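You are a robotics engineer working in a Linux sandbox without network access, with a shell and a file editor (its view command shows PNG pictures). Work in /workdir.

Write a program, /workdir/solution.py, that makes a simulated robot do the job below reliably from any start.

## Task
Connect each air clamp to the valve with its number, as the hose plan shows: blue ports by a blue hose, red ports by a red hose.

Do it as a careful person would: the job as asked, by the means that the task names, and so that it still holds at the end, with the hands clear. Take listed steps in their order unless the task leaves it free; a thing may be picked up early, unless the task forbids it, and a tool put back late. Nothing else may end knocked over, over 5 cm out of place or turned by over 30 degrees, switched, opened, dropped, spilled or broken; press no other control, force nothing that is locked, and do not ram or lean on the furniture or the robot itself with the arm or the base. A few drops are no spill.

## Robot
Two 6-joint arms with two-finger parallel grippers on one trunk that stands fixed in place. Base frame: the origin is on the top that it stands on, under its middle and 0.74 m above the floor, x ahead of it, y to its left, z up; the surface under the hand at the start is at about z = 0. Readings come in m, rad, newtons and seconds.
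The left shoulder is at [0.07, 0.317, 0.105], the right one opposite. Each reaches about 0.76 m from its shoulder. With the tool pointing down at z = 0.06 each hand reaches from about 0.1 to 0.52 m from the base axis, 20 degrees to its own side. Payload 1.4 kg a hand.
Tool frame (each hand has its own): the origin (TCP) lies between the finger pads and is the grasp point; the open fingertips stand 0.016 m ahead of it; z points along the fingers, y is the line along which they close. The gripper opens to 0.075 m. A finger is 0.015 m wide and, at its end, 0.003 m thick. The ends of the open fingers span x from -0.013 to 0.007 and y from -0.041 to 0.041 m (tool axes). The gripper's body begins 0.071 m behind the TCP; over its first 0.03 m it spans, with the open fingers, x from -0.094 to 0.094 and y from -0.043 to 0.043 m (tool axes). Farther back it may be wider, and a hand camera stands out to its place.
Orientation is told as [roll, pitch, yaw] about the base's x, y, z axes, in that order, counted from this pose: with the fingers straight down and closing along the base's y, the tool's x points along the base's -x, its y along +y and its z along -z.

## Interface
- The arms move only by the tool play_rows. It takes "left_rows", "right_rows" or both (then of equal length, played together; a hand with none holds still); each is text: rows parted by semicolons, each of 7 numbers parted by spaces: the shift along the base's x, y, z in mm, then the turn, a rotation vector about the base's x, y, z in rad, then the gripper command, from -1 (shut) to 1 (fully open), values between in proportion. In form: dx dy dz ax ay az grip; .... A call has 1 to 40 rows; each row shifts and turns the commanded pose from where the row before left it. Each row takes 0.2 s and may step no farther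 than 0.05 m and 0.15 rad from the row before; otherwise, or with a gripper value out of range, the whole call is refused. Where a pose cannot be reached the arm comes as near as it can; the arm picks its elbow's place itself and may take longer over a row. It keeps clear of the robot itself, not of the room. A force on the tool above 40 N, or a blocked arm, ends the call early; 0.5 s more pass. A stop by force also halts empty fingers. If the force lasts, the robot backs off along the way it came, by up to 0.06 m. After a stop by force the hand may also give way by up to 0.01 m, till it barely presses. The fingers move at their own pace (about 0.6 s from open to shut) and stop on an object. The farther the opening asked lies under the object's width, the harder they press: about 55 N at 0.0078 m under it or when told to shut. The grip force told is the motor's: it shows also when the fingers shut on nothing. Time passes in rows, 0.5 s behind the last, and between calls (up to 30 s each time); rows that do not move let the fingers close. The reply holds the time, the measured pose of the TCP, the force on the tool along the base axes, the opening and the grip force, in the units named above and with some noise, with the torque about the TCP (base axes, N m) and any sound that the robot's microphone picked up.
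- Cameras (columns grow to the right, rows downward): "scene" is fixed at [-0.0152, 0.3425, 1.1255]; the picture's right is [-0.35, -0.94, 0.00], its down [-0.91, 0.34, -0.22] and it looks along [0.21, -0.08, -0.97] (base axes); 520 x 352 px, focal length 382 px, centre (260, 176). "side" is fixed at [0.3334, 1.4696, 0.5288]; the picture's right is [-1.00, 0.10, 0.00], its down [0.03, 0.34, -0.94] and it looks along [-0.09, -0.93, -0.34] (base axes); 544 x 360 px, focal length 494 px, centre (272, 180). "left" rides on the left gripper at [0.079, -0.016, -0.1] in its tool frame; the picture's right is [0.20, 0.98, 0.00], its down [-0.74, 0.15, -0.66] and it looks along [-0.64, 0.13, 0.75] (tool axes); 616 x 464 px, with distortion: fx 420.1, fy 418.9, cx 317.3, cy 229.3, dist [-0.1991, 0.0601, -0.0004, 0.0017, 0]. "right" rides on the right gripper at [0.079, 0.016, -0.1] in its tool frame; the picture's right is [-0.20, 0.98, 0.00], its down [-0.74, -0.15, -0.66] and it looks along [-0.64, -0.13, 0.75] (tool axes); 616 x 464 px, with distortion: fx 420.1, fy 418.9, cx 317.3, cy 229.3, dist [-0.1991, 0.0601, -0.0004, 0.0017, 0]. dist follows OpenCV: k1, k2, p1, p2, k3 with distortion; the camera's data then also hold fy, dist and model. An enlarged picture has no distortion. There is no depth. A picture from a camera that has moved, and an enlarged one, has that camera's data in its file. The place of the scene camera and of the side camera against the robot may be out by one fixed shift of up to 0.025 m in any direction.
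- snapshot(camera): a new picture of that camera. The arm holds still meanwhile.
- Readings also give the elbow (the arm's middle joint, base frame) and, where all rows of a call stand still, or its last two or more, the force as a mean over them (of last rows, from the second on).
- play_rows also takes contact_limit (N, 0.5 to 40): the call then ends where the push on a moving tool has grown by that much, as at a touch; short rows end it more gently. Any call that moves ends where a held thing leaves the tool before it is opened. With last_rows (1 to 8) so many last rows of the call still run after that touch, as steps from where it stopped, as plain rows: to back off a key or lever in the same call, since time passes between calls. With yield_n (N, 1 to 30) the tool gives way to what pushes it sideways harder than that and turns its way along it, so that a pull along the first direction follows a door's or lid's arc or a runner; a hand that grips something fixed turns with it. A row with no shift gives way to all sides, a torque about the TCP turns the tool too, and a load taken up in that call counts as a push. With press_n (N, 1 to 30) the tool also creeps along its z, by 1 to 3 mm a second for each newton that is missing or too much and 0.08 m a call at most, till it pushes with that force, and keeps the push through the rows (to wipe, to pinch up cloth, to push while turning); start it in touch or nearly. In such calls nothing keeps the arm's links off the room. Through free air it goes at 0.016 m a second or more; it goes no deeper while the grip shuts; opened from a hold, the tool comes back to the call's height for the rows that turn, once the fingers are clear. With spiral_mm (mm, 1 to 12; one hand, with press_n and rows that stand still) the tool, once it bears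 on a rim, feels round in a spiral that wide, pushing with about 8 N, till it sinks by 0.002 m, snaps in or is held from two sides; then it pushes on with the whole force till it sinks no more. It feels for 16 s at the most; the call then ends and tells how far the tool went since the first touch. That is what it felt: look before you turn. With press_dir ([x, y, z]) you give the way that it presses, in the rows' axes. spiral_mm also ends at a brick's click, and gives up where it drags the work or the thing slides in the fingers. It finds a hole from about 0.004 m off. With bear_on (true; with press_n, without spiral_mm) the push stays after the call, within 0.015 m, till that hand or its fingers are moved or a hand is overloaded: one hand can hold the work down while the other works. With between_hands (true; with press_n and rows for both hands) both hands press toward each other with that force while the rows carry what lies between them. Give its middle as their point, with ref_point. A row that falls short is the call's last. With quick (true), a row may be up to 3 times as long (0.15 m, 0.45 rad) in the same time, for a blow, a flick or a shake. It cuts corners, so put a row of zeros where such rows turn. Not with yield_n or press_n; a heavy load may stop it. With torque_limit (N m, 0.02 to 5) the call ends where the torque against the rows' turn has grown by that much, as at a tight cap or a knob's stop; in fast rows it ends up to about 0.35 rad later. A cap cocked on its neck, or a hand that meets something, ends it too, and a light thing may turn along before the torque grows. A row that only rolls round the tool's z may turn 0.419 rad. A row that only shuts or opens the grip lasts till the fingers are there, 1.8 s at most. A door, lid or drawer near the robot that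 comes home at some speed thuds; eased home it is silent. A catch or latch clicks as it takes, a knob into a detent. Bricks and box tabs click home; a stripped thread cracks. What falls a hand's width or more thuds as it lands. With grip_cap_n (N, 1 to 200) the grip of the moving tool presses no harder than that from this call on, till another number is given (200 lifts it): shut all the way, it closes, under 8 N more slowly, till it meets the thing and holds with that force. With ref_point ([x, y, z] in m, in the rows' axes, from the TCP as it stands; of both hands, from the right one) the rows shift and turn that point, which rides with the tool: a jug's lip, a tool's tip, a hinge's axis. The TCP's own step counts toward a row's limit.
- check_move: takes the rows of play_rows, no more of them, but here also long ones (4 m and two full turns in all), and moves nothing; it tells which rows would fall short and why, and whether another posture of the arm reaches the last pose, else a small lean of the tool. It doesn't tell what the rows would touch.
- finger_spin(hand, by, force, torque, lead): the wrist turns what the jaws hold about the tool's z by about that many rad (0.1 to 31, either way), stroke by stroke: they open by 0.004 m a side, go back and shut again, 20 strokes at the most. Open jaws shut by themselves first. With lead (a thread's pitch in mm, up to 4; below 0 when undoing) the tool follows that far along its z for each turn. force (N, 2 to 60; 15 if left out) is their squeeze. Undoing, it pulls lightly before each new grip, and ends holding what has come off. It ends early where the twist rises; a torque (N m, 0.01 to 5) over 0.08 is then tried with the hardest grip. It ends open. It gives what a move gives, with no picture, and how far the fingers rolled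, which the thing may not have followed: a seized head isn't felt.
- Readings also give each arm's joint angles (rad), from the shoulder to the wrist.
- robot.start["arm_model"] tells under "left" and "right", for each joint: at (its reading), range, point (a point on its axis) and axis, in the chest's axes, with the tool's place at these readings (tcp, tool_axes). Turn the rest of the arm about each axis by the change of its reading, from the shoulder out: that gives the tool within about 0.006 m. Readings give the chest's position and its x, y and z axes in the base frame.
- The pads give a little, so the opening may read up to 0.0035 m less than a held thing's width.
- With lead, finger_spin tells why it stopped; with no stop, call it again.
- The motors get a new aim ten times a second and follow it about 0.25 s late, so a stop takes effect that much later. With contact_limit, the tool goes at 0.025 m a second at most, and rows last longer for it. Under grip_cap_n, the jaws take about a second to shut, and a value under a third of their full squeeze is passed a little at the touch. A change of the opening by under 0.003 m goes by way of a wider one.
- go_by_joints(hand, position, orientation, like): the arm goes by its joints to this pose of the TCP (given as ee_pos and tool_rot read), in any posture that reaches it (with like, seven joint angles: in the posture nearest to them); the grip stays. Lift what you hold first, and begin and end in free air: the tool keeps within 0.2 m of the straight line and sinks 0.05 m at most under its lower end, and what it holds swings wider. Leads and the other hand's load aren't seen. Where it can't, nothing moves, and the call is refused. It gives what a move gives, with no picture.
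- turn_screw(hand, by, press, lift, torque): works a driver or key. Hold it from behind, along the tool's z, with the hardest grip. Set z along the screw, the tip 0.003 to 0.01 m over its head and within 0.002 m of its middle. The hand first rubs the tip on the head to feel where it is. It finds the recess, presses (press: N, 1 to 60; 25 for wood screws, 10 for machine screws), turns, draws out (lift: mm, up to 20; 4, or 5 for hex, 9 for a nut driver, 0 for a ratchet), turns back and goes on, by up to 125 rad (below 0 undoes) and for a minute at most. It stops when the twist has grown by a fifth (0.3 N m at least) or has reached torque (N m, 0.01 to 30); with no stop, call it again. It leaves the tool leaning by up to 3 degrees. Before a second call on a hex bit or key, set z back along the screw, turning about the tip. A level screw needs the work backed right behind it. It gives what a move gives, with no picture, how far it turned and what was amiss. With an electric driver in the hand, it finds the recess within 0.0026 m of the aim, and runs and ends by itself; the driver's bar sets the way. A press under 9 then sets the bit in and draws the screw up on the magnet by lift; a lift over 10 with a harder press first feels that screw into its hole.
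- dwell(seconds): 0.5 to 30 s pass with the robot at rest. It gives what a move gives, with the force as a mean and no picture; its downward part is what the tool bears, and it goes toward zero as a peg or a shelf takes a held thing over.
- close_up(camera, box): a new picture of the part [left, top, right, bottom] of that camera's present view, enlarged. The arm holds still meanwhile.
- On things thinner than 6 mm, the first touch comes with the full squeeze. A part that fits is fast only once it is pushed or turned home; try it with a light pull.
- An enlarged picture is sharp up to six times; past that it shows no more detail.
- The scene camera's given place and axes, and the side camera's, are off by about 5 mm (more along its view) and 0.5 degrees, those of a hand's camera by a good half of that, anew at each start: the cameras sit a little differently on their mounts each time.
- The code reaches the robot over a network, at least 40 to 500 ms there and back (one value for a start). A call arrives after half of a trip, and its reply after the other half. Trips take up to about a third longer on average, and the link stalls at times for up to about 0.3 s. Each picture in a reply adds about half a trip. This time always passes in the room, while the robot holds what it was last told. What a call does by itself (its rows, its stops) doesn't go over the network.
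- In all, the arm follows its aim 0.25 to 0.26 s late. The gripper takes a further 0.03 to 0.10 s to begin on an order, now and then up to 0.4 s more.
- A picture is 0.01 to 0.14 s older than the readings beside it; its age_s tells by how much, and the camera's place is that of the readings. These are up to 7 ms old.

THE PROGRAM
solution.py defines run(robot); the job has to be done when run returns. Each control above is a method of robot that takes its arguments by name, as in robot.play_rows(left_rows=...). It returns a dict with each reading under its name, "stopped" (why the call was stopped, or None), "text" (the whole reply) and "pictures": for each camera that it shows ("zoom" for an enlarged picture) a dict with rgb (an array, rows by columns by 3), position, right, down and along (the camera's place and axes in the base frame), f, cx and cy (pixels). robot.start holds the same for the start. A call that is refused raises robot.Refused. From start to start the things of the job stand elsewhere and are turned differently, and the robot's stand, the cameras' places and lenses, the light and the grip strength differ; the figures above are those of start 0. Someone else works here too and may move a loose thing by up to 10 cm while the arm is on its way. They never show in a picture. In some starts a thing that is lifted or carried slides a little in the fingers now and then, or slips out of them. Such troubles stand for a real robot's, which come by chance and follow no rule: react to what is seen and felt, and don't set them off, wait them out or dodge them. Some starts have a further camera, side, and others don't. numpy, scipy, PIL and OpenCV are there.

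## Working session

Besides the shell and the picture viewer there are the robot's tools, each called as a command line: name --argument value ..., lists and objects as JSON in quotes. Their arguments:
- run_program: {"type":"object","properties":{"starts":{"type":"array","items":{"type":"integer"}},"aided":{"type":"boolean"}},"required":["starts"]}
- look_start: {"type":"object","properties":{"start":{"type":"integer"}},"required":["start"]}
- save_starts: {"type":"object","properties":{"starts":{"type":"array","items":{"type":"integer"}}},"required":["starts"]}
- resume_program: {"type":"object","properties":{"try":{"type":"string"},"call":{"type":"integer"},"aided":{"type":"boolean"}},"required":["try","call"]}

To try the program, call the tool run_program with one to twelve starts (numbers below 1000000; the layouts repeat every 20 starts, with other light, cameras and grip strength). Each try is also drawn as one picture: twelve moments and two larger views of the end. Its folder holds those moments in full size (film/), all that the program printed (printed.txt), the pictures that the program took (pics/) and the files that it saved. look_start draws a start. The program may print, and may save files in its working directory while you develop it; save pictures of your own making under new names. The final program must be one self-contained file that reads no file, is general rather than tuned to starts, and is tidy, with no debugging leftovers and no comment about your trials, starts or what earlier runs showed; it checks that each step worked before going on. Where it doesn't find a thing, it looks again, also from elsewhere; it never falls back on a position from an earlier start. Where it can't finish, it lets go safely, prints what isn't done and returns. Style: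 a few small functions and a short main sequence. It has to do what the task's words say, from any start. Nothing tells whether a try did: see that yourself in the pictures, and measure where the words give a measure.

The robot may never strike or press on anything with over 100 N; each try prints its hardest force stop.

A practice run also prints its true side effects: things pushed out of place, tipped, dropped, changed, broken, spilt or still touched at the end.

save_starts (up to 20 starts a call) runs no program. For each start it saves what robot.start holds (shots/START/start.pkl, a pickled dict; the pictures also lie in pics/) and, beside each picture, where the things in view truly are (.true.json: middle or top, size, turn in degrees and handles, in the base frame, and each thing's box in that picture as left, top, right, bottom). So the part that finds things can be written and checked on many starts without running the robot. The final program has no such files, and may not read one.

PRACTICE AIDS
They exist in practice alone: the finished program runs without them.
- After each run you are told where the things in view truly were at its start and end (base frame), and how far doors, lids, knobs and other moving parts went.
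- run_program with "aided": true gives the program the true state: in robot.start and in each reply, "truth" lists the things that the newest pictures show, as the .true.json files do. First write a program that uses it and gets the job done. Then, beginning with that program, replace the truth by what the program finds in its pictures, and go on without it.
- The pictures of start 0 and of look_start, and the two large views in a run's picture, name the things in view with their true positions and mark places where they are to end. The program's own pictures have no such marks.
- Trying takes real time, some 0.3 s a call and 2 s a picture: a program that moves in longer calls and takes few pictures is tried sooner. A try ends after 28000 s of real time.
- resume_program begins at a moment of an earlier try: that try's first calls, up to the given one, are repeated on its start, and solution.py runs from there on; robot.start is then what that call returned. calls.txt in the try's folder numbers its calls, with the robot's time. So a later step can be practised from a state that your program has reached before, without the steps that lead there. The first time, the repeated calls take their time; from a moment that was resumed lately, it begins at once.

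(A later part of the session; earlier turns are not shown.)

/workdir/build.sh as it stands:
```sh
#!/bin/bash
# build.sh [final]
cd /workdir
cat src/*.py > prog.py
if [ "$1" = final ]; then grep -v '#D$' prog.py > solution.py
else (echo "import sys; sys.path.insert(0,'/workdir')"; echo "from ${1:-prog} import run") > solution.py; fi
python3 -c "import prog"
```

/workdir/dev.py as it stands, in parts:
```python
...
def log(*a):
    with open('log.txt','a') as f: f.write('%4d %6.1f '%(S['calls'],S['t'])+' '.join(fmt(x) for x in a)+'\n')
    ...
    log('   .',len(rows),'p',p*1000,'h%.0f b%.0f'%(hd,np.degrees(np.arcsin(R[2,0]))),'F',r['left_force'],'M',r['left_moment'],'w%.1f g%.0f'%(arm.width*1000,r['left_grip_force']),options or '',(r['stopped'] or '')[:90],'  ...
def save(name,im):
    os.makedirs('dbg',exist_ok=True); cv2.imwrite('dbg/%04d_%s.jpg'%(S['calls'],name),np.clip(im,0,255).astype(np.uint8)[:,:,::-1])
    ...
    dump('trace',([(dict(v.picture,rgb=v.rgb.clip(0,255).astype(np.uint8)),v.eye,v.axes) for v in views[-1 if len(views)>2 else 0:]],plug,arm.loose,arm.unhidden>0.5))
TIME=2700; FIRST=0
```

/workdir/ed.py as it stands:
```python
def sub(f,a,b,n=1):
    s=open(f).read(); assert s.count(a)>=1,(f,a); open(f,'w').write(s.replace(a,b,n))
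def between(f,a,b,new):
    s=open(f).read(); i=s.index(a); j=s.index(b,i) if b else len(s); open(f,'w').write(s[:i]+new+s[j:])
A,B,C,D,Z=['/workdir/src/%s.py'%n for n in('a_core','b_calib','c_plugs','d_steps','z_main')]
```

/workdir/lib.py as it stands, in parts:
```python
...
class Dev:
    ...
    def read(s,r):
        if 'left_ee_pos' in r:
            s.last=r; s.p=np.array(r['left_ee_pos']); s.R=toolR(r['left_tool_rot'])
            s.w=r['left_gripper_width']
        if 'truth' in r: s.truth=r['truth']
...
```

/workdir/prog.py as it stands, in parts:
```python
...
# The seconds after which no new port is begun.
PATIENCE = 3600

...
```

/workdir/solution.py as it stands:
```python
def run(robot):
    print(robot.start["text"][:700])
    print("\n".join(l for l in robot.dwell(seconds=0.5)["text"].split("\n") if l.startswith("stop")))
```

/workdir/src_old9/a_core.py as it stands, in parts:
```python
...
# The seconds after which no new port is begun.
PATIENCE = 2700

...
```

```bash
cd /workdir && python3 - <<'E'
import glob,re
for f in sorted(glob.glob('runs/0[3-4]*/log.txt')):
    L=open(f).read().split('\n')
    for i,l in enumerate(L):
        m=re.search(r'passed its limit at (\d+) N',l)
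        if m:
            prev=[x for x in L[max(0,i-8):i] if '   .' not in x][-1:]; nxt=[x for x in L[i+1:i+6] if '   .' not in x][:1]
            w=l.split()
            print(f[5:17].replace('_start',':'),w[0],m.group(1)+'N','rows',w[3],re.search(r'in row (\d+)',l).group(1),re.search(r'p \[.*?\] h\d+ b-?\d+',l).group(0).replace('  ',' '),re.search(r' w[\d.]+',l).group(0),'<',prev[0][12:26] if prev else '','>',nxt[0][12:30] if nxt else '')
E
```

```text
032:0/l 471 42N rows 4 4 p [-96.5 159.  67.3] h214 b-59  w13.7 < press 19 -3 0  > standing ('clamp',
032:2/l 187 40N rows 4 4 p [207. 321.8 32.3] h297 b33  w24.4 < touch [ 1.23 - > FAILED ('clamp', 2
032:2/l 191 40N rows 1 1 p [197.1 311.5 39.1] h298 b36  w30.3 < FAILED ('clamp > ===== ('clamp', 2,
032:8/l 114 49N rows 2 2 p [ -9. 198.1 53.4] h183 b-4  w22.0 < lying [-10.3 2 > 
032:8/l 115 47N rows 3 3 p [ -9.1 198.  53.4] h183 b-3  w22.0 < lying [-10.3 2 > touch [-1.6 -5.9 3
032:8/l 116 47N rows 3 3 p [ -9.1 198.2 53.4] h183 b-3  w22.0 < lying [-10.3 2 > touch [-1.6 -5.9 3
034:100 183 41N rows 2 2 p [ 10.4 129.8 67.4] h200 b-52  w14.2 < press 24 2 3 [ > press 24 1 -3 [ -5
034:100 218 44N rows 2 2 p [ 8.5 192.5 51.2] h185 b3  w23.2 < lying [ 11.3 2 > FAILED ('valve', 1
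034:100 803 46N rows 3 3 p [ 16.8 -132.1  80.5] h124 b-59  w14.2 < press 21 0 0 [ > press 24 -2 0 [-10
034:103 187 40N rows 18 18 p [ 3.9 204.7 58.3] h183 b13  w39.7 < survey b(-201, > FAILED ('valve', 1
034:103 201 40N rows 10 10 p [ 1.7 202.3 59. ] h185 b15  w40.1 < lying [ -4.1 1 > FAILED ('valve', 1
034:108 513 44N rows 3 3 p [  6.4 -122.3  68.5] h125 b-50  w14.1 < press 21 0 0 [ > press 24 -2 0 [  0
035:112 111 42N rows 2 2 p [ 7.5 155.8 67.6] h241 b-59  w13.7 < press 21 0 0 [ > press 24 -2 0 [  0
035:115 269 42N rows 3 3 p [147.6 99.9 64. ] h221 b-56  w12.2 < press 21 0 0 [ > press 24 -2 0 [ 6.
035:116 154 44N rows 2 2 p [ 21.5 145.9 75.9] h254 b-51  w13.9 < caught [-2.79  > press 9 [-9.05 -7.
035:116 272 41N rows 2 2 p [ 8.4 128.  66.3] h235 b-53  w12.1 < press 21 0 0 [ > press 24 -2 0 [  0
035:117 183 42N rows 2 2 p [ 15. 147.3 78.6] h254 b-57  w13.9 < caught [-3.01  > press 9 [-3.86 -0.
035:118 118 40N rows 25 25 p [ -3.6 241.3 25.1] h297 b41  w12.4 < FAILED ('valve > ===== ('valve', 1,
035:118 671 42N rows 1 1 p [112.1 98.8 67.8] h216 b-55  w12.2 < press 24 -2 0  > press 24 2 3 [ -0.
035:118 700 41N rows 3 3 p [111.3 96.6 67.2] h216 b-58  w12.4 < press 21 0 0 [ > press 24 -2 0 [ -1
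035:118 748 43N rows 3 2 p [112.6 97.9 67.6] h215 b-54  w12.4 < press 21 0 0 [ > press 24 -2 0 [ -4
037:109 125 42N rows 2 2 p [145. -95.8 64.4] h135 b-56  w14.0 < press 24 2 3 [ > press 24 1 -3 [ -5
038:202 184 42N rows 2 2 p [-93.6 157.  80. ] h249 b-44  w12.1 < press 21 0 0 [ > press 24 -2 0 [  0
038:202 497 46N rows 6 6 p [ -91.2 -165.  67.8] h141 b-63  w12.2 < press 24 1 -3  > gap ('clamp', 3, '
038:205 557 54N rows 7 5 p [ -95. -159.6  73.4] h139 b-60  w13.7 < press 24 1 -3  > standing ('clamp',
038:207 555 43N rows 6 6 p [ -94.3 -157.9  68.4] h135 b-52  w14.3 < press 24 -2 0  > standing ('clamp',
038:209 423 50N rows 12 8 p [151.8 -61.3 175.3] h150 b-44  w14.1 < ring ('valve', > FAILED ('valve', 4
038:209 426 45N rows 20 6 p [131.7 -90. 146. ] h128 b-25  w14.1 < FAILED ('valve > ===== ('valve', 4,
038:209 445 148N rows 11 9 p [ 68.5 -254.1 171.8] h28 b14  w12.6 < FAILED ('valve > ===== ('valve', 4,
041:211 537 42N rows 3 3 p [105. -91.1 72.2] h139 b-40  w12.3 < press 21 0 0 [ > press 24 -2 0 [  0
041:212 915 43N rows 4 3 p [103.4 -31.4 68.9] h170 b-57  w13.8 < press 21 0 0 [ > press 24 -2 0 [ -0
041:214 451 43N rows 3 3 p [ 10.2 -127.8  72.1] h125 b-56  w14.1 < press 21 0 0 [ > press 24 -2 0 [ -2
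041:216 885 48N rows 20 16 p [ 19.8 243.7 137.4] h254 b14  w2.3 < tow to [-48.   > FAILED ('valve', 2
041:217 458 40N rows 14 11 p [ 119.7 -216.6 173.1] h79 b0  w74.4 < FAILED ('clamp > survey b(136,-154,
041:218 307 44N rows 7 5 p [118.8 33.5 69.4] h189 b-57  w12.4 < press 24 1 -3  > gap ('valve', 2, '
041:218 362 42N rows 4 3 p [113.5 34.2 68.4] h191 b-57  w12.3 < press 21 0 0 [ > press 24 -2 0 [ -3
041:226 255 42N rows 1 1 p [ 6.1 126.9 73.7] h235 b-34  w12.6 < press 24 -2 0  > press 24 2 3 [  0.
041:226 864 42N rows 23 23 p [ 22.8 -182.  59.4] h33 b4  w3.6 < tow to [  37.  > 
041:226 867 42N rows 22 22 p [ 22.1 -186.  58.8] h32 b5  w3.5 < tow to [  37.  > 
041:226 870 42N rows 22 22 p [ 21.4 -186.4  58.6] h33 b5  w3.7 < tow to [  37.  > FAILED ('clamp', 3
041:226 984 45N rows 26 21 p [ 27.8 -230.2 124.8] h217 b-42  w6.3 < tow to [ -77.7 > FAILED ('clamp', 3
041:226 1037 41N rows 1 1 p [ -91.5 -120.7  76.7] h90 b-46  w11.1 < press 24 2 3 [ > press 24 1 -3 [ -2
045:227 778 41N rows 4 3 p [100.4 -89.  71.9] h155 b-46  w13.7 < press 21 0 0 [ > press 24 -2 0 [ 23
045:227 819 40N rows 5 5 p [103.7 -90.8 72.9] h139 b-58  w14.0 < press 16 0 0 [ > press 21 0 0 [  0.
045:227 831 42N rows 2 2 p [100.9 -90.5 73.4] h140 b-56  w13.9 < press 24 2 3 [ > press 24 1 -3 [ -1
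045:227 842 43N rows 4 4 p [101.5 -88.3 72.8] h139 b-58  w14.1 < press 21 0 0 [ > press 24 -2 0 [ -1
045:228 171 42N rows 2 2 p [102.9 93.6 72.2] h215 b-53  w14.0 < press 24 -2 0  > press 24 2 3 [ -1.
045:230 391 41N rows 3 3 p [  7.7 -124.5  73.9] h124 b-59  w13.6 < press 21 0 0 [ > press 24 -2 0 [ -5
045:234 479 40N rows 10 9 p [ 140.1 -266.  126.3] h101 b-32  w35.6 < survey r(144,- > FAILED ('clamp', 3
045:234 483 40N rows 3 3 p [ 135.3 -261.5  97.1] h101 b-29  w29.6 < FAILED ('clamp > 
045:234 485 40N rows 15 4 p [ 132.9 -259.7 147.2] h101 b-33  w75.3 < FAILED ('clamp > survey r(104,-271,
045:235 905 40N rows 5 2 p [101.6 -28.7 72.4] h170 b-53  w13.7 < press 16 0 0 [ > press 21 0 0 [ -1.
045:235 973 41N rows 11 11 p [ 14.4 -234.8  21.2] h123 b-8  w3.2 < tow to [   6.7 > FAILED ('clamp', 4
045:236 746 53N rows 7 3 p [109.5 -31.2 66.3] h169 b-58  w14.0 < press 24 -2 0  > standing ('valve',
046:240 730 42N rows 3 3 p [143.6 -30.2 73.5] h195 b-47  w12.1 < press 21 0 0 [ > press 24 -2 0 [ -0
046:241 348 44N rows 4 4 p [103.5 32.5 66.7] h191 b-59  w13.9 < press 21 0 0 [ > press 24 -2 0 [ -0
046:241 1156 42N rows 6 6 p [ -8.9 -62.7 196.9] h209 b-64  w26.1 < standing ('val > rise ('clamp', 4, 
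046:243 639 40N rows 1 1 p [-107.2 -120.6  58.9] h159 b-59  w28.9 < press 16 0 0 [ > standing ('clamp',
046:245 458 42N rows 3 3 p [99.5 39.1 72.4] h149 b-54  w12.0 < press 21 0 0 [ > press 24 -2 0 [ -0
046:255 563 44N rows 21 6 p [ 40.2 -273.8  68.7] h58 b17  w13.8 < held [ 1.   0. > held [ 0.8  0.2 13
046:255 565 42N rows 3 3 p [ 20.4 -275.7  41.7] h53 b23  w13.8 < held [ 1.   0. > held [ 0.8  0.2 13
046:255 692 43N rows 6 6 p [133.6 -30.7 73.9] h170 b-54  w13.6 < press 16 0 0 [ > press 21 0 0 [ 10.
046:256 276 40N rows 22 12 p [-50. 167.7 172.6] h248 b-8  w14.1 < FAILED ('clamp > 
046:256 523 44N rows 24 19 p [-42.8 214.8 135.7] h155 b-28  w3.0 < tow to [-145.2 > FAILED ('valve', 2
046:266 475 42N rows 5 5 p [  4.7 -120.8  71.2] h160 b-52  w12.3 < press 16 0 0 [ > press 21 0 0 [ -0.
047:255 912 40N rows 33 26 p [ -30.2 -203.3 145.4] h59 b22  w12.3 < FAILED ('clamp > 
```

View /workdir/runs/048_start278/film.png

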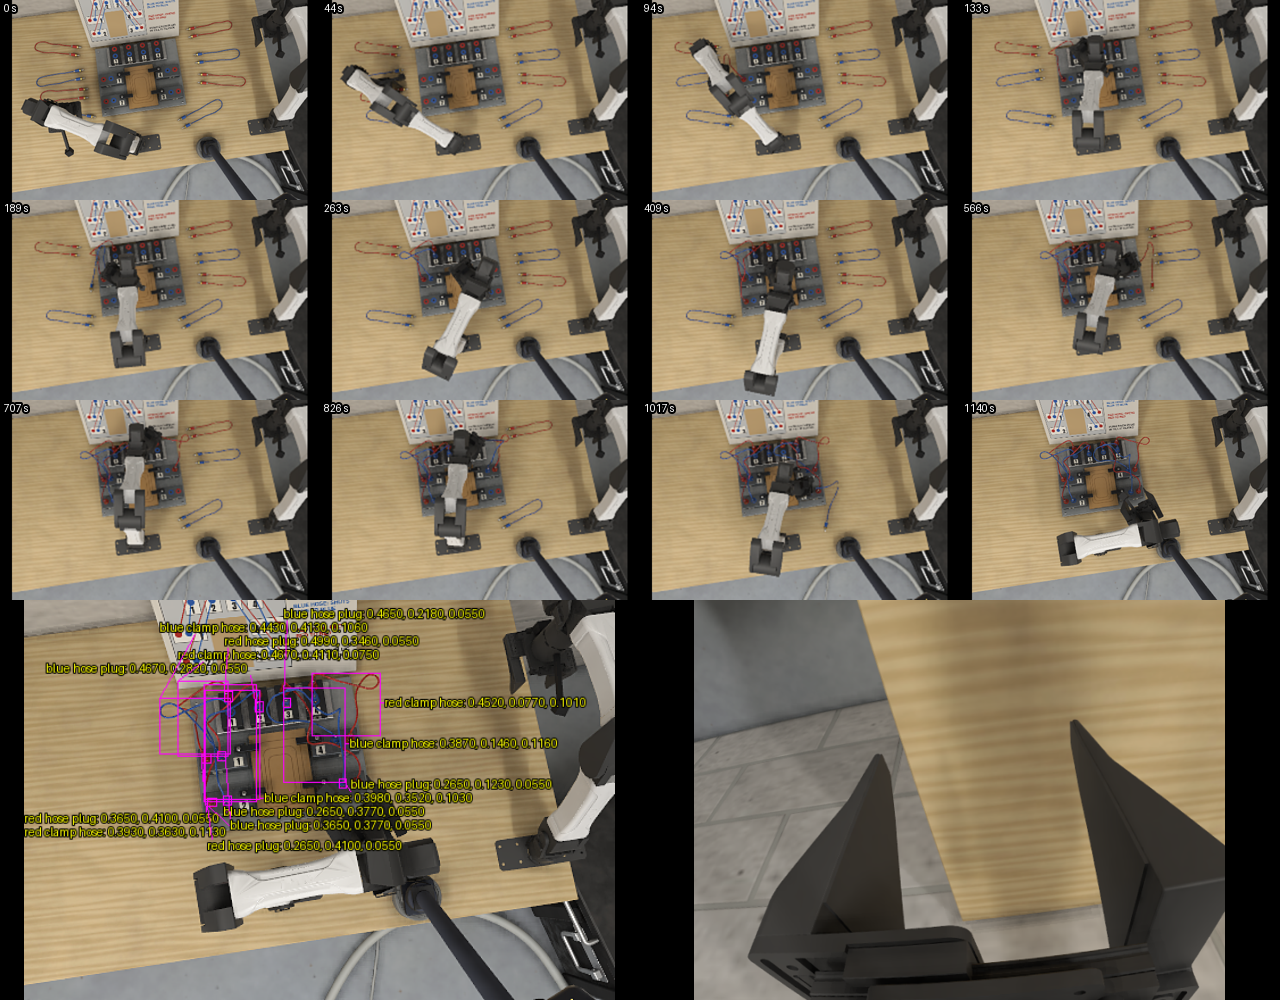

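```bash
cd /workdir && python3 - <<'E'
from ed import *
sub(A,'PATIENCE = 3600','PATIENCE = 2700')
s=open('dev.py').read()
s=s.replace("def save(name,im):","""    if 'passed its limit' in (r['stopped'] or ''):
        import traceback; log('FORCESTOP',r['stopped'][55:200],'>'.join(f.name for f in traceback.extract_stack()[-8:-2]))
def save(name,im):""",1).replace('TIME=2700','TIME=1900')
open('dev.py','w').write(s)
E
./build.sh && cat solution.py limit.txt
```

```text
import sys; sys.path.insert(0,'/workdir')
from prog import run
16
```

run_program --starts '[273,278,279,280,255,256,241,226,235,282,283,284]' --aided true

```text
start 273: the program ran to its end; ended at 1892 s after 1084 calls; force stops 0; side effects: none; picture: runs/054_start273/film.png
truly, at the start (base frame, m): blue clamp hose middle [0.229, 0.565, 0.003]; blue hose plug middle [0.157, 0.476, 0.007], turned 151.0 degrees; blue hose plug middle [0.192, 0.457, 0.007], turned 151.0 degrees; red clamp hose middle [0.319, 0.631, 0.003]; red hose plug middle [0.3, 0.518, 0.007], turned -179.0 degrees; red hose plug middle [0.34, 0.518, 0.007], turned -179.0 degrees; blue clamp hose middle [0.44, 0.64, 0.003]; blue hose plug middle [0.387, 0.538, 0.007], turned 163.0 degrees; blue hose plug middle [0.425, 0.526, 0.007], turned 163.0 degrees; red clamp hose middle [0.553, 0.629, 0.003]; red hose plug middle [0.52, 0.519, 0.007], turned 174.0 degrees; red hose plug middle [0.56, 0.514, 0.007], turned 174.0 degrees; blue clamp hose middle [0.138, -0.047, 0.003]; blue hose plug middle [0.131, 0.067, 0.007], turned -7.0 degrees; blue hose plug middle [0.171, 0.062, 0.007], turned -7.0 degrees; red clamp hose middle [0.346, -0.12, 0.003]
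truly, at the end (base frame, m): blue clamp hose middle [0.398, 0.346, 0.078]; blue hose plug middle [0.466, 0.282, 0.055], turned -10.0 degrees; blue hose plug middle [0.265, 0.377, 0.055], turned 101.0 degrees; red clamp hose middle [0.461, 0.421, 0.087]; red hose plug middle [0.499, 0.346, 0.055], turned 6.0 degrees; red hose plug middle [0.365, 0.41, 0.055], turned 91.0 degrees; blue clamp hose middle [0.451, 0.41, 0.091]; blue hose plug middle [0.465, 0.346, 0.055], turned 6.0 degrees; blue hose plug middle [0.365, 0.377, 0.055], turned 83.0 degrees; red clamp hose middle [0.363, 0.319, 0.105]; red hose plug middle [0.498, 0.282, 0.055], turned -50.0 degrees; red hose plug middle [0.265, 0.41, 0.055], turned 96.0 degrees; blue clamp hose middle [0.394, 0.139, 0.08]; blue hose plug middle [0.466, 0.218, 0.055], turned 81.0 degrees; blue hose plug middle [0.265, 0.123, 0.055], turned -55.0 degrees; red clamp hose middle [0.41, 0.07, 0.115]
clamp 3, red port: the fingers did not close on the plug
clamp 4, red port: the plug is not seen between the fingers
All eight hoses are connected.
c1b:55 v1b:55 | c1r:55 v1r:55 | c2b:55 v2b:55 | c2r:55 v2r:55 | c3b:55 v3b:55

start 278: the program ran to its end; ended at 1209 s after 757 calls; force stops 0; side effects: none; picture: runs/054_start278/film.png
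truly, at the start (base frame, m): blue clamp hose middle [0.23, 0.606, 0.003]; blue hose plug middle [0.178, 0.504, 0.007], turned 163.0 degrees; blue hose plug middle [0.216, 0.492, 0.007], turned 163.0 degrees; red clamp hose middle [0.332, 0.628, 0.003]; red hose plug middle [0.304, 0.517, 0.007], turned 176.0 degrees; red hose plug middle [0.344, 0.514, 0.007], turned 176.0 degrees; blue clamp hose middle [0.41, 0.637, 0.003]; blue hose plug middle [0.394, 0.524, 0.007], turned -178.0 degrees; blue hose plug middle [0.434, 0.525, 0.007], turned -178.0 degrees; red clamp hose middle [0.562, 0.639, 0.003]; red hose plug middle [0.512, 0.536, 0.007], turned 164.0 degrees; red hose plug middle [0.551, 0.525, 0.007], turned 164.0 degrees; blue clamp hose middle [0.166, -0.025, 0.003]; blue hose plug middle [0.11, 0.075, 0.007], turned 19.0 degrees; blue hose plug middle [0.148, 0.088, 0.007], turned 19.0 degrees; red clamp hose middle [0.29, -0.146, 0.003]
truly, at the end (base frame, m): blue clamp hose middle [0.397, 0.351, 0.084]; blue hose plug middle [0.467, 0.282, 0.055], turned -14.0 degrees; blue hose plug middle [0.265, 0.377, 0.055], turned 102.0 degrees; red clamp hose middle [0.448, 0.417, 0.119]; red hose plug middle [0.498, 0.346, 0.055], turned 8.0 degrees; red hose plug middle [0.365, 0.41, 0.055], turned 91.0 degrees; blue clamp hose middle [0.433, 0.399, 0.128]; blue hose plug middle [0.466, 0.346, 0.055], turned 10.0 degrees; blue hose plug middle [0.365, 0.377, 0.055], turned 91.0 degrees; red clamp hose middle [0.373, 0.332, 0.121]; red hose plug middle [0.498, 0.282, 0.055], turned -22.0 degrees; red hose plug middle [0.265, 0.41, 0.055], turned 100.0 degrees; blue clamp hose middle [0.388, 0.141, 0.097]; blue hose plug middle [0.465, 0.218, 0.055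], turned 108.0 degrees; blue hose plug middle [0.265, 0.123, 0.055], turned -57.0 degrees; red clamp hose middle [0.459, 0.076, 0.085]
All eight hoses are connected.
c1b:55 v1b:55 | c1r:55 v1r:55 | c2b:55 v2b:55 | c2r:55 v2r:55 | c3b:55 v3b:55

start 279: the program ran to its end; ended at 1140 s after 782 calls; force stops 0; side effects: none; picture: runs/054_start279/film.png
truly, at the start (base frame, m): blue clamp hose middle [0.126, 0.586, 0.003]; blue hose plug middle [0.126, 0.471, 0.007], turned -170.0 degrees; blue hose plug middle [0.166, 0.479, 0.007], turned -170.0 degrees; red clamp hose middle [0.294, 0.601, 0.003]; red hose plug middle [0.301, 0.486, 0.007], turned -167.0 degrees; red hose plug middle [0.34, 0.495, 0.007], turned -167.0 degrees; blue clamp hose middle [0.412, 0.628, 0.003]; blue hose plug middle [0.388, 0.516, 0.007], turned 178.0 degrees; blue hose plug middle [0.428, 0.515, 0.007], turned 178.0 degrees; red clamp hose middle [0.558, 0.609, 0.003]; red hose plug middle [0.545, 0.495, 0.007], turned -177.0 degrees; red hose plug middle [0.585, 0.498, 0.007], turned -177.0 degrees; blue clamp hose middle [0.204, -0.064, 0.003]; blue hose plug middle [0.127, 0.021, 0.007], turned 32.0 degrees; blue hose plug middle [0.16, 0.042, 0.007], turned 33.0 degrees; red clamp hose middle [0.318, -0.1, 0.004]
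truly, at the end (base frame, m): blue clamp hose middle [0.395, 0.368, 0.105]; blue hose plug middle [0.467, 0.282, 0.055], turned -17.0 degrees; blue hose plug middle [0.265, 0.377, 0.055], turned 100.0 degrees; red clamp hose middle [0.46, 0.426, 0.094]; red hose plug middle [0.499, 0.346, 0.055], turned 8.0 degrees; red hose plug middle [0.365, 0.41, 0.055], turned 95.0 degrees; blue clamp hose middle [0.453, 0.335, 0.078]; blue hose plug middle [0.467, 0.347, 0.055], turned 4.0 degrees; blue hose plug middle [0.365, 0.377, 0.055], turned 82.0 degrees; red clamp hose middle [0.393, 0.37, 0.117]; red hose plug middle [0.265, 0.41, 0.055], turned 129.0 degrees; red hose plug middle [0.499, 0.282, 0.055], turned 98.0 degrees; blue clamp hose middle [0.396, 0.139, 0.11]; blue hose plug middle [0.466, 0.218, 0.055], turned 77.0 degrees; blue hose plug middle [0.265, 0.123, 0.055], turned -56.0 degrees; red clamp hose middle [0.414, 0.113, 0.109]
All eight hoses are connected.
c1b:55 v1b:55 | c1r:55 v1r:55 | c2b:55 v2b:55 | c2r:55 v2r:55 | c3b:55 v3b:55

start 280: the program ran to its end; ended at 1256 s after 867 calls; force stops 0; side effects: none; picture: runs/054_start280/film.png
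truly, at the start (base frame, m): blue clamp hose middle [0.164, 0.512, 0.003]; blue hose plug middle [0.128, 0.403, 0.007], turned 172.0 degrees; blue hose plug middle [0.168, 0.398, 0.007], turned 172.0 degrees; red clamp hose middle [0.336, 0.607, 0.003]; red hose plug middle [0.293, 0.501, 0.007], turned 165.0 degrees; red hose plug middle [0.333, 0.493, 0.007], turned 169.0 degrees; blue clamp hose middle [0.402, 0.596, 0.003]; blue hose plug middle [0.386, 0.484, 0.007], turned 178.0 degrees; blue hose plug middle [0.424, 0.482, 0.007], turned -177.0 degrees; red clamp hose middle [0.52, 0.646, 0.003]; red hose plug middle [0.472, 0.542, 0.007], turned 165.0 degrees; red hose plug middle [0.511, 0.532, 0.007], turned 165.0 degrees; blue clamp hose middle [0.209, -0.124, 0.003]; blue hose plug middle [0.162, -0.021, 0.007], turned 16.0 degrees; blue hose plug middle [0.2, -0.008, 0.007], turned 15.0 degrees; red clamp hose middle [0.294, -0.137, 0.003]
truly, at the end (base frame, m): blue clamp hose middle [0.369, 0.308, 0.076]; blue hose plug middle [0.466, 0.282, 0.055], turned 9.0 degrees; blue hose plug middle [0.265, 0.377, 0.055], turned 99.0 degrees; red clamp hose middle [0.463, 0.419, 0.079]; red hose plug middle [0.499, 0.346, 0.055], turned 6.0 degrees; red hose plug middle [0.365, 0.41, 0.055], turned 93.0 degrees; blue clamp hose middle [0.457, 0.335, 0.077]; blue hose plug middle [0.467, 0.346, 0.055], turned 3.0 degrees; blue hose plug middle [0.365, 0.377, 0.055], turned 88.0 degrees; red clamp hose middle [0.371, 0.311, 0.09]; red hose plug middle [0.499, 0.282, 0.055], turned -49.0 degrees; red hose plug middle [0.265, 0.41, 0.055], turned 101.0 degrees; blue clamp hose middle [0.397, 0.144, 0.115]; blue hose plug middle [0.467, 0.218, 0.055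], turned 78.0 degrees; blue hose plug middle [0.265, 0.123, 0.055], turned -56.0 degrees; red clamp hose middle [0.479, 0.132, 0.088]
valve 4, blue port: the plug did not click in
All eight hoses are connected.
c1b:55 v1b:55 | c1r:55 v1r:55 | c2b:55 v2b:55 | c2r:55 v2r:55 | c3b:55 v3b:55

start 255: the program ran to its end; ended at 1314 s after 867 calls; force stops 2, the hardest at 43 N; side effects: none; picture: runs/054_start255/film.png
truly, at the start (base frame, m): blue clamp hose middle [0.247, 0.643, 0.003]; blue hose plug middle [0.196, 0.541, 0.007], turned 164.0 degrees; blue hose plug middle [0.235, 0.529, 0.007], turned 164.0 degrees; red clamp hose middle [0.324, 0.629, 0.003]; red hose plug middle [0.307, 0.516, 0.007], turned -179.0 degrees; red hose plug middle [0.347, 0.517, 0.007], turned -179.0 degrees; blue clamp hose middle [0.39, 0.609, 0.003]; blue hose plug middle [0.388, 0.494, 0.007], turned -171.0 degrees; blue hose plug middle [0.427, 0.501, 0.007], turned -171.0 degrees; red clamp hose middle [0.469, 0.634, 0.003]; red hose plug middle [0.497, 0.523, 0.007], turned -156.0 degrees; red hose plug middle [0.533, 0.539, 0.007], turned -156.0 degrees; blue clamp hose middle [0.191, -0.051, 0.003]; blue hose plug middle [0.123, 0.041, 0.007], turned 26.0 degrees; blue hose plug middle [0.159, 0.059, 0.007], turned 26.0 degrees; red clamp hose middle [0.402, -0.139, 0.004]
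truly, at the end (base frame, m): blue clamp hose middle [0.398, 0.361, 0.099]; blue hose plug middle [0.466, 0.282, 0.055], turned -20.0 degrees; blue hose plug middle [0.265, 0.377, 0.055], turned 99.0 degrees; red clamp hose middle [0.468, 0.414, 0.08]; red hose plug middle [0.499, 0.346, 0.055], turned 6.0 degrees; red hose plug middle [0.365, 0.41, 0.055], turned 89.0 degrees; blue clamp hose middle [0.469, 0.351, 0.09]; blue hose plug middle [0.466, 0.346, 0.055], turned 2.0 degrees; blue hose plug middle [0.365, 0.377, 0.055], turned 84.0 degrees; red clamp hose middle [0.396, 0.374, 0.103]; red hose plug middle [0.499, 0.282, 0.055], turned -50.0 degrees; red hose plug middle [0.265, 0.41, 0.055], turned 100.0 degrees; blue clamp hose middle [0.39, 0.132, 0.113]; blue hose plug middle [0.465, 0.218, 0.057], turned 75.0 degrees; blue hose plug middle [0.265, 0.123, 0.055], turned -56.0 degrees; red clamp hose middle [0.44, 0.082, 0.099]
All eight hoses are connected.
c1b:55 v1b:55 | c1r:55 v1r:55 | c2b:55 v2b:55 | c2r:55 v2r:55 | c3b:55 v3b:57

start 256: the program ran to its end; ended at 1516 s after 1029 calls; force stops 0; side effects: none; picture: runs/054_start256/film.png
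truly, at the start (base frame, m): blue clamp hose middle [0.23, 0.63, 0.004]; blue hose plug middle [0.175, 0.531, 0.007], turned 158.0 degrees; blue hose plug middle [0.215, 0.515, 0.007], turned 165.0 degrees; red clamp hose middle [0.263, 0.629, 0.005]; red hose plug middle [0.285, 0.519, 0.007], turned -160.0 degrees; red hose plug middle [0.328, 0.531, 0.007], turned -153.0 degrees; blue clamp hose middle [0.396, 0.655, 0.003]; blue hose plug middle [0.391, 0.541, 0.007], turned -172.0 degrees; blue hose plug middle [0.431, 0.546, 0.007], turned -172.0 degrees; red clamp hose middle [0.494, 0.619, 0.003]; red hose plug middle [0.507, 0.505, 0.007], turned -163.0 degrees; red hose plug middle [0.546, 0.516, 0.007], turned -163.0 degrees; blue clamp hose middle [0.128, 0.023, 0.003]; blue hose plug middle [0.098, 0.133, 0.007], turned 5.0 degrees; blue hose plug middle [0.138, 0.137, 0.007], turned 5.0 degrees; red clamp hose middle [0.285, -0.155, 0.003]
truly, at the end (base frame, m): blue clamp hose middle [0.45, 0.395, 0.072]; blue hose plug middle [0.365, 0.377, 0.055], turned 23.0 degrees; blue hose plug middle [0.466, 0.346, 0.055], turned 67.0 degrees; red clamp hose middle [0.455, 0.416, 0.063]; blue clamp hose middle [0.381, 0.365, 0.139]; blue hose plug middle [0.265, 0.377, 0.055], turned 99.0 degrees; blue hose plug middle [0.466, 0.282, 0.055], turned 71.0 degrees; red clamp hose middle [0.387, 0.347, 0.128]; red hose plug middle [0.499, 0.282, 0.055], turned -20.0 degrees; red hose plug middle [0.265, 0.41, 0.055], turned 126.0 degrees; blue clamp hose middle [0.386, 0.146, 0.107]; blue hose plug middle [0.265, 0.123, 0.055], turned -64.0 degrees; blue hose plug middle [0.467, 0.218, 0.055], turned -71.0 degrees; red clamp hose middle [0.457, 0.077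, 0.115]; red hose plug middle [0.499, 0.154, 0.055], turned 43.0 degrees; red hose plug middle [0.365, 0.09, 0.055], turned -52.0 degrees
valve 1, blue port: the plug does not sit well between the fingers
valve 1, blue port: the plug is not where it was
All eight hoses are connected.
c1b:55 v1b:55 | c1r:55 v1r:55 | c2b:55 v2b:55 | c2r:55 v2r:55 | c3b:55 v3b:55 | c4r:55 v4r:55

start 241: the program ran to its end; ended at 1234 s after 853 calls; force stops 2, the hardest at 42 N; side effects: none; picture: runs/054_start241/film.png
truly, at the start (base frame, m): blue clamp hose middle [0.193, 0.622, 0.003]; blue hose plug middle [0.148, 0.516, 0.007], turned 167.0 degrees; blue hose plug middle [0.187, 0.507, 0.007], turned 167.0 degrees; red clamp hose middle [0.38, 0.618, 0.004]; red hose plug middle [0.303, 0.532, 0.007], turned 153.0 degrees; red hose plug middle [0.34, 0.51, 0.007], turned 147.0 degrees; blue clamp hose middle [0.392, 0.64, 0.005]; blue hose plug middle [0.393, 0.524, 0.007], turned -171.0 degrees; blue hose plug middle [0.432, 0.534, 0.007], turned -168.0 degrees; red clamp hose middle [0.51, 0.636, 0.003]; red hose plug middle [0.487, 0.524, 0.007], turned 178.0 degrees; red hose plug middle [0.527, 0.523, 0.007], turned 178.0 degrees; blue clamp hose middle [0.182, 0.022, 0.003]; blue hose plug middle [0.097, 0.099, 0.007], turned 38.0 degrees; blue hose plug middle [0.129, 0.123, 0.007], turned 38.0 degrees; red clamp hose middle [0.336, -0.107, 0.003]
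truly, at the end (base frame, m): blue clamp hose middle [0.387, 0.317, 0.081]; blue hose plug middle [0.467, 0.282, 0.055], turned -22.0 degrees; blue hose plug middle [0.265, 0.377, 0.055], turned 85.0 degrees; red clamp hose middle [0.47, 0.418, 0.067]; red hose plug middle [0.499, 0.346, 0.056], turned 5.0 degrees; red hose plug middle [0.366, 0.41, 0.055], turned 93.0 degrees; blue clamp hose middle [0.45, 0.407, 0.079]; blue hose plug middle [0.365, 0.377, 0.055], turned 86.0 degrees; blue hose plug middle [0.466, 0.346, 0.055], turned -180.0 degrees; red clamp hose middle [0.375, 0.32, 0.072]; red hose plug middle [0.498, 0.282, 0.056], turned -11.0 degrees; red hose plug middle [0.265, 0.41, 0.055], turned 99.0 degrees; blue clamp hose middle [0.361, 0.21, 0.096]; blue hose plug middle [0.265, 0.123, 0.055], turned -56.0 degrees; blue hose plug middle [0.467, 0.218, 0.055], turned -67.0 degrees; red clamp hose middle [0.476, 0.124, 0.074]
All eight hoses are connected.
c1b:55 v1b:55 | c1r:55 v1r:56 | c2b:55 v2b:55 | c2r:55 v2r:56 | c3b:55 v3b:55

start 226: the program ran to its end; ended at 2020 s after 1051 calls; force stops 1, the hardest at 51 N; side effects: none; picture: runs/054_start226/film.png
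truly, at the start (base frame, m): blue clamp hose middle [0.288, 0.632, 0.005]; blue hose plug middle [0.214, 0.543, 0.007], turned 152.0 degrees; blue hose plug middle [0.248, 0.526, 0.007], turned 150.0 degrees; red clamp hose middle [0.316, 0.621, 0.005]; red hose plug middle [0.313, 0.509, 0.007], turned -175.0 degrees; red hose plug middle [0.336, 0.508, 0.007], turned -176.0 degrees; blue clamp hose middle [0.389, 0.624, 0.003]; blue hose plug middle [0.377, 0.51, 0.007], turned -176.0 degrees; blue hose plug middle [0.417, 0.513, 0.007], turned -176.0 degrees; red clamp hose middle [0.577, 0.616, 0.003]; red hose plug middle [0.523, 0.516, 0.007], turned 162.0 degrees; red hose plug middle [0.561, 0.503, 0.007], turned 162.0 degrees; blue clamp hose middle [0.194, -0.108, 0.003]; red clamp hose middle [0.36, -0.131, 0.004]; red hose plug middle [0.298, -0.032, 0.007], turned 22.0 degrees; blue clamp hose middle [0.41, -0.144, 0.005]
truly, at the end (base frame, m): blue clamp hose middle [0.389, 0.39, 0.088]; blue hose plug middle [0.466, 0.346, 0.055], turned -22.0 degrees; blue hose plug middle [0.265, 0.377, 0.055], turned 130.0 degrees; red clamp hose middle [0.436, 0.332, 0.086]; red hose plug middle [0.499, 0.346, 0.056], turned 16.0 degrees; red hose plug middle [0.366, 0.41, 0.055], turned 68.0 degrees; blue clamp hose middle [0.421, 0.316, 0.069]; blue hose plug middle [0.365, 0.377, 0.055], turned 82.0 degrees; blue hose plug middle [0.466, 0.283, 0.055], turned 129.0 degrees; red clamp hose middle [0.377, 0.333, 0.078]; red hose plug middle [0.499, 0.282, 0.055], turned -85.0 degrees; red hose plug middle [0.265, 0.41, 0.055], turned 99.0 degrees; blue clamp hose middle [0.194, -0.108, 0.003]; red clamp hose middle [0.471, 0.081, 0.073]; red hose plug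 middle [0.499, 0.154, 0.056], turned 30.0 degrees; red hose plug middle [0.365, 0.09, 0.055], turned -50.0 degrees
clamp 1, blue port: the fingers did not close on the plug
valve 1, blue port: the arm caught on something
valve 1, blue port: the plug does not sit well between the fingers
valve 2, red port: the plug does not sit well between the fingers
clamp 2, blue port: the plug does not sit well between the fingers
clamp 2, blue port: the plug does not sit well between the fingers
clamp 1, red port: the plug is not seen between the fingers
Not connected: clamp 4 blue, valve 4 blue, clamp 3 red, valve 3 red, clamp 3 blue, valve 3 blue
c1b:55 v2b:55 | c1r:55 v1r:56 | c2b:55 v1b:55 | c2r:55 v2r:55 | c4r:55 v4r:56

start 235: the program ran to its end; ended at 1173 s after 789 calls; force stops 0; side effects: none; picture: runs/054_start235/film.png
truly, at the start (base frame, m): blue clamp hose middle [0.247, 0.643, 0.003]; blue hose plug middle [0.196, 0.541, 0.007], turned 164.0 degrees; blue hose plug middle [0.235, 0.529, 0.007], turned 164.0 degrees; red clamp hose middle [0.324, 0.629, 0.003]; red hose plug middle [0.307, 0.516, 0.007], turned -179.0 degrees; red hose plug middle [0.347, 0.517, 0.007], turned -179.0 degrees; blue clamp hose middle [0.39, 0.609, 0.003]; blue hose plug middle [0.388, 0.494, 0.007], turned -171.0 degrees; blue hose plug middle [0.427, 0.501, 0.007], turned -171.0 degrees; red clamp hose middle [0.469, 0.634, 0.003]; red hose plug middle [0.497, 0.523, 0.007], turned -156.0 degrees; red hose plug middle [0.533, 0.539, 0.007], turned -156.0 degrees; blue clamp hose middle [0.191, -0.051, 0.003]; blue hose plug middle [0.123, 0.041, 0.007], turned 26.0 degrees; blue hose plug middle [0.159, 0.059, 0.007], turned 26.0 degrees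; red clamp hose middle [0.402, -0.139, 0.004]
truly, at the end (base frame, m): blue clamp hose middle [0.4, 0.347, 0.107]; blue hose plug middle [0.466, 0.282, 0.055], turned -20.0 degrees; red clamp hose middle [0.469, 0.412, 0.075]; red hose plug middle [0.499, 0.346, 0.055], turned 6.0 degrees; red hose plug middle [0.365, 0.41, 0.055], turned 90.0 degrees; blue clamp hose middle [0.455, 0.336, 0.078]; blue hose plug middle [0.365, 0.377, 0.055], turned 84.0 degrees; red clamp hose middle [0.391, 0.357, 0.117]; red hose plug middle [0.499, 0.282, 0.055], turned -50.0 degrees; red hose plug middle [0.266, 0.41, 0.055], turned 97.0 degrees; blue clamp hose middle [0.394, 0.147, 0.079]; blue hose plug middle [0.467, 0.218, 0.055], turned 72.0 degrees; blue hose plug middle [0.265, 0.123, 0.055], turned -42.0 degrees; red clamp hose middle [0.453, 0.079, 0.068]; red hose plug middle [0.499, 0.154, 0.056], turned 43.0 degrees; red hose plug middle [0.365, 0.09, 0.056], turned -74.0 degrees
valve 4, blue port: the fingers did not close on the plug
All eight hoses are connected.
c1b:55 v1b:55 | c1r:55 v1r:55 | c2b:56 v2b:55 | c2r:55 v2r:55 | c3b:55 v3b:55 | c4r:56 v4r:56

start 282: the program ran to its end; ended at 1131 s after 773 calls; force stops 0; side effects: none; picture: runs/054_start282/film.png
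truly, at the start (base frame, m): blue clamp hose middle [0.127, 0.608, 0.003]; blue hose plug middle [0.191, 0.513, 0.007], turned -156.0 degrees; red clamp hose middle [0.264, 0.616, 0.003]; red hose plug middle [0.3, 0.507, 0.007], turned -151.0 degrees; red hose plug middle [0.336, 0.527, 0.007], turned -151.0 degrees; blue clamp hose middle [0.41, 0.63, 0.003]; blue hose plug middle [0.389, 0.517, 0.007], turned 179.0 degrees; blue hose plug middle [0.429, 0.517, 0.007], turned 179.0 degrees; red clamp hose middle [0.497, 0.646, 0.003]; red hose plug middle [0.499, 0.531, 0.007], turned -169.0 degrees; red hose plug middle [0.538, 0.539, 0.007], turned -169.0 degrees; blue clamp hose middle [0.084, -0.015, 0.003]; blue hose plug middle [0.129, 0.09, 0.007], turned -34.0 degrees; blue hose plug middle [0.163, 0.068, 0.007], turned -34.0 degrees; red clamp hose middle [0.245, -0.1, 0.003]; red hose plug middle [0.248, 0.015, 0.007], turned -12.0 degrees
truly, at the end (base frame, m): blue clamp hose middle [0.396, 0.35, 0.079]; blue hose plug middle [0.467, 0.282, 0.055], turned -15.0 degrees; blue hose plug middle [0.265, 0.377, 0.055], turned 101.0 degrees; red clamp hose middle [0.459, 0.426, 0.091]; red hose plug middle [0.499, 0.346, 0.055], turned 9.0 degrees; red hose plug middle [0.365, 0.41, 0.055], turned 96.0 degrees; blue clamp hose middle [0.448, 0.413, 0.096]; blue hose plug middle [0.466, 0.346, 0.055], turned 35.0 degrees; blue hose plug middle [0.365, 0.377, 0.055], turned 84.0 degrees; red clamp hose middle [0.368, 0.335, 0.101]; red hose plug middle [0.498, 0.282, 0.055], turned -22.0 degrees; red hose plug middle [0.265, 0.41, 0.056], turned 128.0 degrees; blue clamp hose middle [0.394, 0.148, 0.1]; blue hose plug middle [0.466, 0.218, 0.055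], turned 78.0 degrees; blue hose plug middle [0.265, 0.123, 0.055], turned -56.0 degrees; red clamp hose middle [0.461, 0.075, 0.1]
clamp 4, blue port: its plug does not sit well between the fingers
All eight hoses are connected.
c1b:55 v1b:55 | c1r:55 v1r:55 | c2b:55 v2b:55 | c2r:56 v2r:55 | c3b:55 v3b:55

start 283: the program ran to its end; ended at 1219 s after 824 calls; force stops 1, the hardest at 40 N; side effects: none; picture: runs/054_start283/film.png
truly, at the start (base frame, m): blue clamp hose middle [0.116, 0.59, 0.003]; blue hose plug middle [0.161, 0.484, 0.007], turned -147.0 degrees; blue hose plug middle [0.195, 0.506, 0.007], turned -147.0 degrees; red clamp hose middle [0.298, 0.653, 0.003]; red hose plug middle [0.272, 0.541, 0.007], turned 177.0 degrees; red hose plug middle [0.312, 0.539, 0.007], turned 177.0 degrees; blue clamp hose middle [0.385, 0.615, 0.003]; blue hose plug middle [0.394, 0.5, 0.007], turned -165.0 degrees; blue hose plug middle [0.433, 0.511, 0.007], turned -165.0 degrees; red clamp hose middle [0.55, 0.615, 0.003]; red hose plug middle [0.531, 0.502, 0.007], turned -179.0 degrees; red hose plug middle [0.571, 0.502, 0.007], turned -179.0 degrees; blue clamp hose middle [0.199, -0.129, 0.003]; blue hose plug middle [0.165, -0.02, 0.007], turned 7.0 degrees; blue hose plug middle [0.205, -0.015, 0.007], turned 7.0 degrees; red clamp hose middle [0.307, -0.141, 0.003]
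truly, at the end (base frame, m): blue clamp hose middle [0.398, 0.357, 0.097]; blue hose plug middle [0.467, 0.282, 0.055], turned 9.0 degrees; blue hose plug middle [0.265, 0.377, 0.055], turned 101.0 degrees; red clamp hose middle [0.461, 0.423, 0.091]; red hose plug middle [0.499, 0.346, 0.055], turned 18.0 degrees; red hose plug middle [0.365, 0.41, 0.055], turned 95.0 degrees; blue clamp hose middle [0.408, 0.307, 0.091]; blue hose plug middle [0.466, 0.346, 0.055], turned 7.0 degrees; blue hose plug middle [0.365, 0.377, 0.055], turned 55.0 degrees; red clamp hose middle [0.409, 0.368, 0.083]; red hose plug middle [0.265, 0.41, 0.055], turned 99.0 degrees; red hose plug middle [0.499, 0.282, 0.055], turned -78.0 degrees; blue clamp hose middle [0.394, 0.162, 0.078]; blue hose plug middle [0.467, 0.218, 0.055], turned 77.0 degrees; blue hose plug middle [0.265, 0.123, 0.055], turned -56.0 degrees; red clamp hose middle [0.407, 0.16, 0.067]
clamp 2, red port: the plug does not sit well between the fingers
valve 2, blue port: the plug is not seen between the fingers
All eight hoses are connected.
c1b:55 v1b:55 | c1r:55 v1r:55 | c2b:55 v2b:55 | c2r:55 v2r:55 | c3b:55 v3b:55

start 284: the program ran to its end; ended at 2009 s after 1136 calls; force stops 0; side effects: none; picture: runs/054_start284/film.png
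truly, at the start (base frame, m): blue clamp hose middle [0.078, 0.551, 0.003]; blue hose plug middle [0.099, 0.438, 0.007], turned -159.0 degrees; blue hose plug middle [0.136, 0.452, 0.007], turned -159.0 degrees; red clamp hose middle [0.261, 0.61, 0.003]; red hose plug middle [0.296, 0.501, 0.007], turned -152.0 degrees; red hose plug middle [0.331, 0.519, 0.007], turned -152.0 degrees; blue clamp hose middle [0.393, 0.613, 0.003]; blue hose plug middle [0.391, 0.499, 0.007], turned -171.0 degrees; blue hose plug middle [0.43, 0.505, 0.007], turned -171.0 degrees; red clamp hose middle [0.506, 0.64, 0.003]; red hose plug middle [0.5, 0.526, 0.007], turned -173.0 degrees; red hose plug middle [0.54, 0.531, 0.007], turned -173.0 degrees; blue clamp hose middle [0.118, -0.096, 0.003]; blue hose plug middle [0.133, 0.018, 0.007], turned -17.0 degrees; blue hose plug middle [0.171, 0.006, 0.007], turned -17.0 degrees; red clamp hose middle [0.266, -0.14, 0.003]
truly, at the end (base frame, m): blue clamp hose middle [0.366, 0.31, 0.073]; blue hose plug middle [0.466, 0.282, 0.055], turned 7.0 degrees; blue hose plug middle [0.265, 0.377, 0.056], turned 101.0 degrees; red clamp hose middle [0.457, 0.428, 0.1]; red hose plug middle [0.499, 0.346, 0.055], turned 10.0 degrees; red hose plug middle [0.365, 0.41, 0.055], turned 89.0 degrees; blue clamp hose middle [0.448, 0.413, 0.103]; blue hose plug middle [0.466, 0.346, 0.055], turned 4.0 degrees; blue hose plug middle [0.365, 0.377, 0.055], turned 84.0 degrees; red clamp hose middle [0.371, 0.314, 0.082]; red hose plug middle [0.499, 0.282, 0.055], turned -19.0 degrees; red hose plug middle [0.265, 0.41, 0.056], turned 91.0 degrees; blue clamp hose middle [0.392, 0.148, 0.087]; blue hose plug middle [0.466, 0.218, 0.055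], turned 80.0 degrees; blue hose plug middle [0.265, 0.123, 0.055], turned -54.0 degrees; red clamp hose middle [0.412, 0.117, 0.097]
valve 1, blue port: the plug is not where it was
clamp 4, red port: the arm caught on something
clamp 4, red port: the plug is not seen between the fingers
clamp 4, red port: its plug does not sit well between the fingers
All eight hoses are connected.
c1b:55 v1b:55 | c1r:55 v1r:55 | c2b:56 v2b:55 | c2r:56 v2r:55 | c3b:55 v3b:55
```

```bash
cd /workdir; grep -h "votes" runs/054_*/log.txt | awk '{print $(NF-1),$NF}' | sort | uniq -c; grep "votes\|FORCESTOP" runs/054_*/log.txt | grep -v " [345]$" | cut -c5-220; for s in 273 278 279 280 255 256 241 226 235 282 283 284; do echo $s $(grep ===== runs/054_start$s/log.txt | awk '{printf "%d:%s%s%s ", $2, substr($4,3,1), substr($5,1,1), substr($6,2,1)}'); done
```

```text
      2 3 3
      6 4 3
      4 4 4
      4 5 3
      3 5 4
      1 6 -1
      3 6 0
      3 6 1
      5 6 2
     14 6 3
      4 6 4
/054_start226/log.txt: 172  334.2 FORCESTOP sed its limit at 51 N (the readings are from after the stop); the commanded pose is now the measured one connect>insert>plug_in>press_home>push>follow
/054_start226/log.txt: 393  762.5 votes ('valve', 1, 'blue') 6 0
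/054_start235/log.txt: 181  285.5 votes ('valve', 1, 'blue') 6 0
/054_start235/log.txt: 422  645.0 votes ('valve', 4, 'red') 6 -1
/054_start241/log.txt: 190  303.7 votes ('valve', 1, 'blue') 6 2
/054_start241/log.txt: 257  407.0 FORCESTOP sed its limit at 42 N (the readings are from after the stop); the commanded pose is now the measured one connect>insert>plug_in>press_home>push>follow
/054_start241/log.txt: 570  846.9 FORCESTOP sed its limit at 42 N (the readings are from after the stop); the commanded pose is now the measured one insert>plug_in>confirm>press_home>push>follow
/054_start255/log.txt: 780 1225.3 FORCESTOP sed its limit at 43 N (the readings are from after the stop); the commanded pose is now the measured one insert>plug_in>confirm>press_home>push>follow
/054_start255/log.txt: 838 1283.6 FORCESTOP sed its limit at 40 N (the readings are from after the stop); the commanded pose is now the measured one fill>recheck>confirm>press_home>push>follow
/054_start273/log.txt: 179  334.5 votes ('valve', 1, 'blue') 6 2
/054_start273/log.txt: 428  770.8 votes ('valve', 4, 'red') 6 0
/054_start273/log.txt: 691 1259.0 votes ('valve', 4, 'blue') 6 1
/054_start279/log.txt:  92  154.1 votes ('valve', 1, 'red') 6 2
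/054_start279/log.txt: 451  679.3 votes ('valve', 4, 'red') 6 1
/054_start280/log.txt: 221  332.6 votes ('valve', 1, 'blue') 6 2
/054_start282/log.txt:  85  146.4 votes ('valve', 1, 'red') 6 1
/054_start283/log.txt: 354  535.9 FORCESTOP sed its limit at 40 N (the readings are from after the stop); the commanded pose is now the measured one connect>insert>plug_in>press_home>push>follow
/054_start284/log.txt: 201  376.3 votes ('valve', 1, 'blue') 6 2
273 29:c1r 80:v1r 170:c1b 239:v1b 334:c2r 413:v2r 490:c2b 547:v2b 613:c4r 676:v4r 770:c4b 838:v4b 927:c3r 985:c3r 1058:v4b 1259:v3r 1506:c3b 1571:c4r 1625:c4r 1709:v3b 1829:c4b
278 28:c1r 81:v1r 167:c1b 246:v1b 335:c2r 406:v2r 461:c2b 502:v2b 569:c4r 650:v4r 755:c4b 825:v4b 912:c3r 982:v3r 1049:c3b 1101:v3b
279 26:c1r 67:v1r 154:c1b 212:v1b 303:c2r 353:v2r 401:c2b 439:v2b 498:c4r 583:v4r 679:c4b 731:v4b 877:c3r 945:v3r 997:c3b 1051:v3b
280 26:c1r 71:v1r 147:c1b 207:v1b 332:c2r 396:v2r 483:c2b 521:v2b 580:c4r 648:v4r 737:c4b 797:v4b 919:v4b 999:c3r 1061:v3r 1110:c3b 1169:v3b
255 26:c1r 80:v1r 163:c1b 211:v1b 309:c2r 371:v2r 496:c2b 541:v2b 603:c4r 660:v4r 745:c4b 861:v4b 984:c3r 1043:v3r 1102:c3b 1144:v3b 1266:v3b
256 27:c1r 70:v1r 153:c1b 195:v1b 251:v1b 305:v1b 416:c2r 469:v2r 524:c2b 585:v2b 643:c4r 708:v4r 800:c4b 877:v4b 1053:c3r 1132:v4b 1241:v3r 1300:c3b 1347:v3b
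241 26:c1r 80:v1r 192:c1b 229:v1b 303:c2r 358:v2r 430:c2b 468:v2b 545:c4r 603:v4r 681:c4b 757:v4b 914:c3r 970:v3r 1030:c3b 1067:v3b 1184:c1r
226 30:c1r 89:v1r 181:c1b 266:c1b 370:v1b 540:v1b 604:v1b 762:c2r 842:v2r 886:v2r 954:c2b 1064:c2b 1183:c2b 1330:v2b 1445:c1r 1653:c1r 1725:c4r 1796:v4r
235 26:c1r 70:v1r 152:c1b 195:v1b 285:c2r 327:v2r 388:c2b 432:v2b 494:c4r 560:v4r 645:c4b 704:v4b 789:v4b 895:c3r 951:v3r 1046:c3b 1086:v3b
282 27:c1r 67:v1r 146:c1b 202:v1b 302:c2r 346:v2r 393:c2b 432:v2b 491:c4r 538:v4r 609:c4b 691:c4b 764:v4b 859:c3r 924:v3r 980:c3b 1019:v3b
283 26:c1r 74:v1r 149:c1b 198:v1b 283:c2r 341:c2r 392:v2r 446:c2b 484:v2b 561:v2b 627:c4r 683:v4r 772:c4b 843:v4b 938:c3r 998:v3r 1056:c3b 1110:v3b
284 29:c1r 74:v1r 173:c1b 226:v1b 275:v1b 376:c2r 445:v2r 504:c2b 557:v2b 621:c4r 692:v4r 799:c4b 879:v4b 1044:c3r 1167:v3r 1229:c3b 1282:v3b 1391:c4r 1659:c4r 1734:c4r 1896:c4r
```

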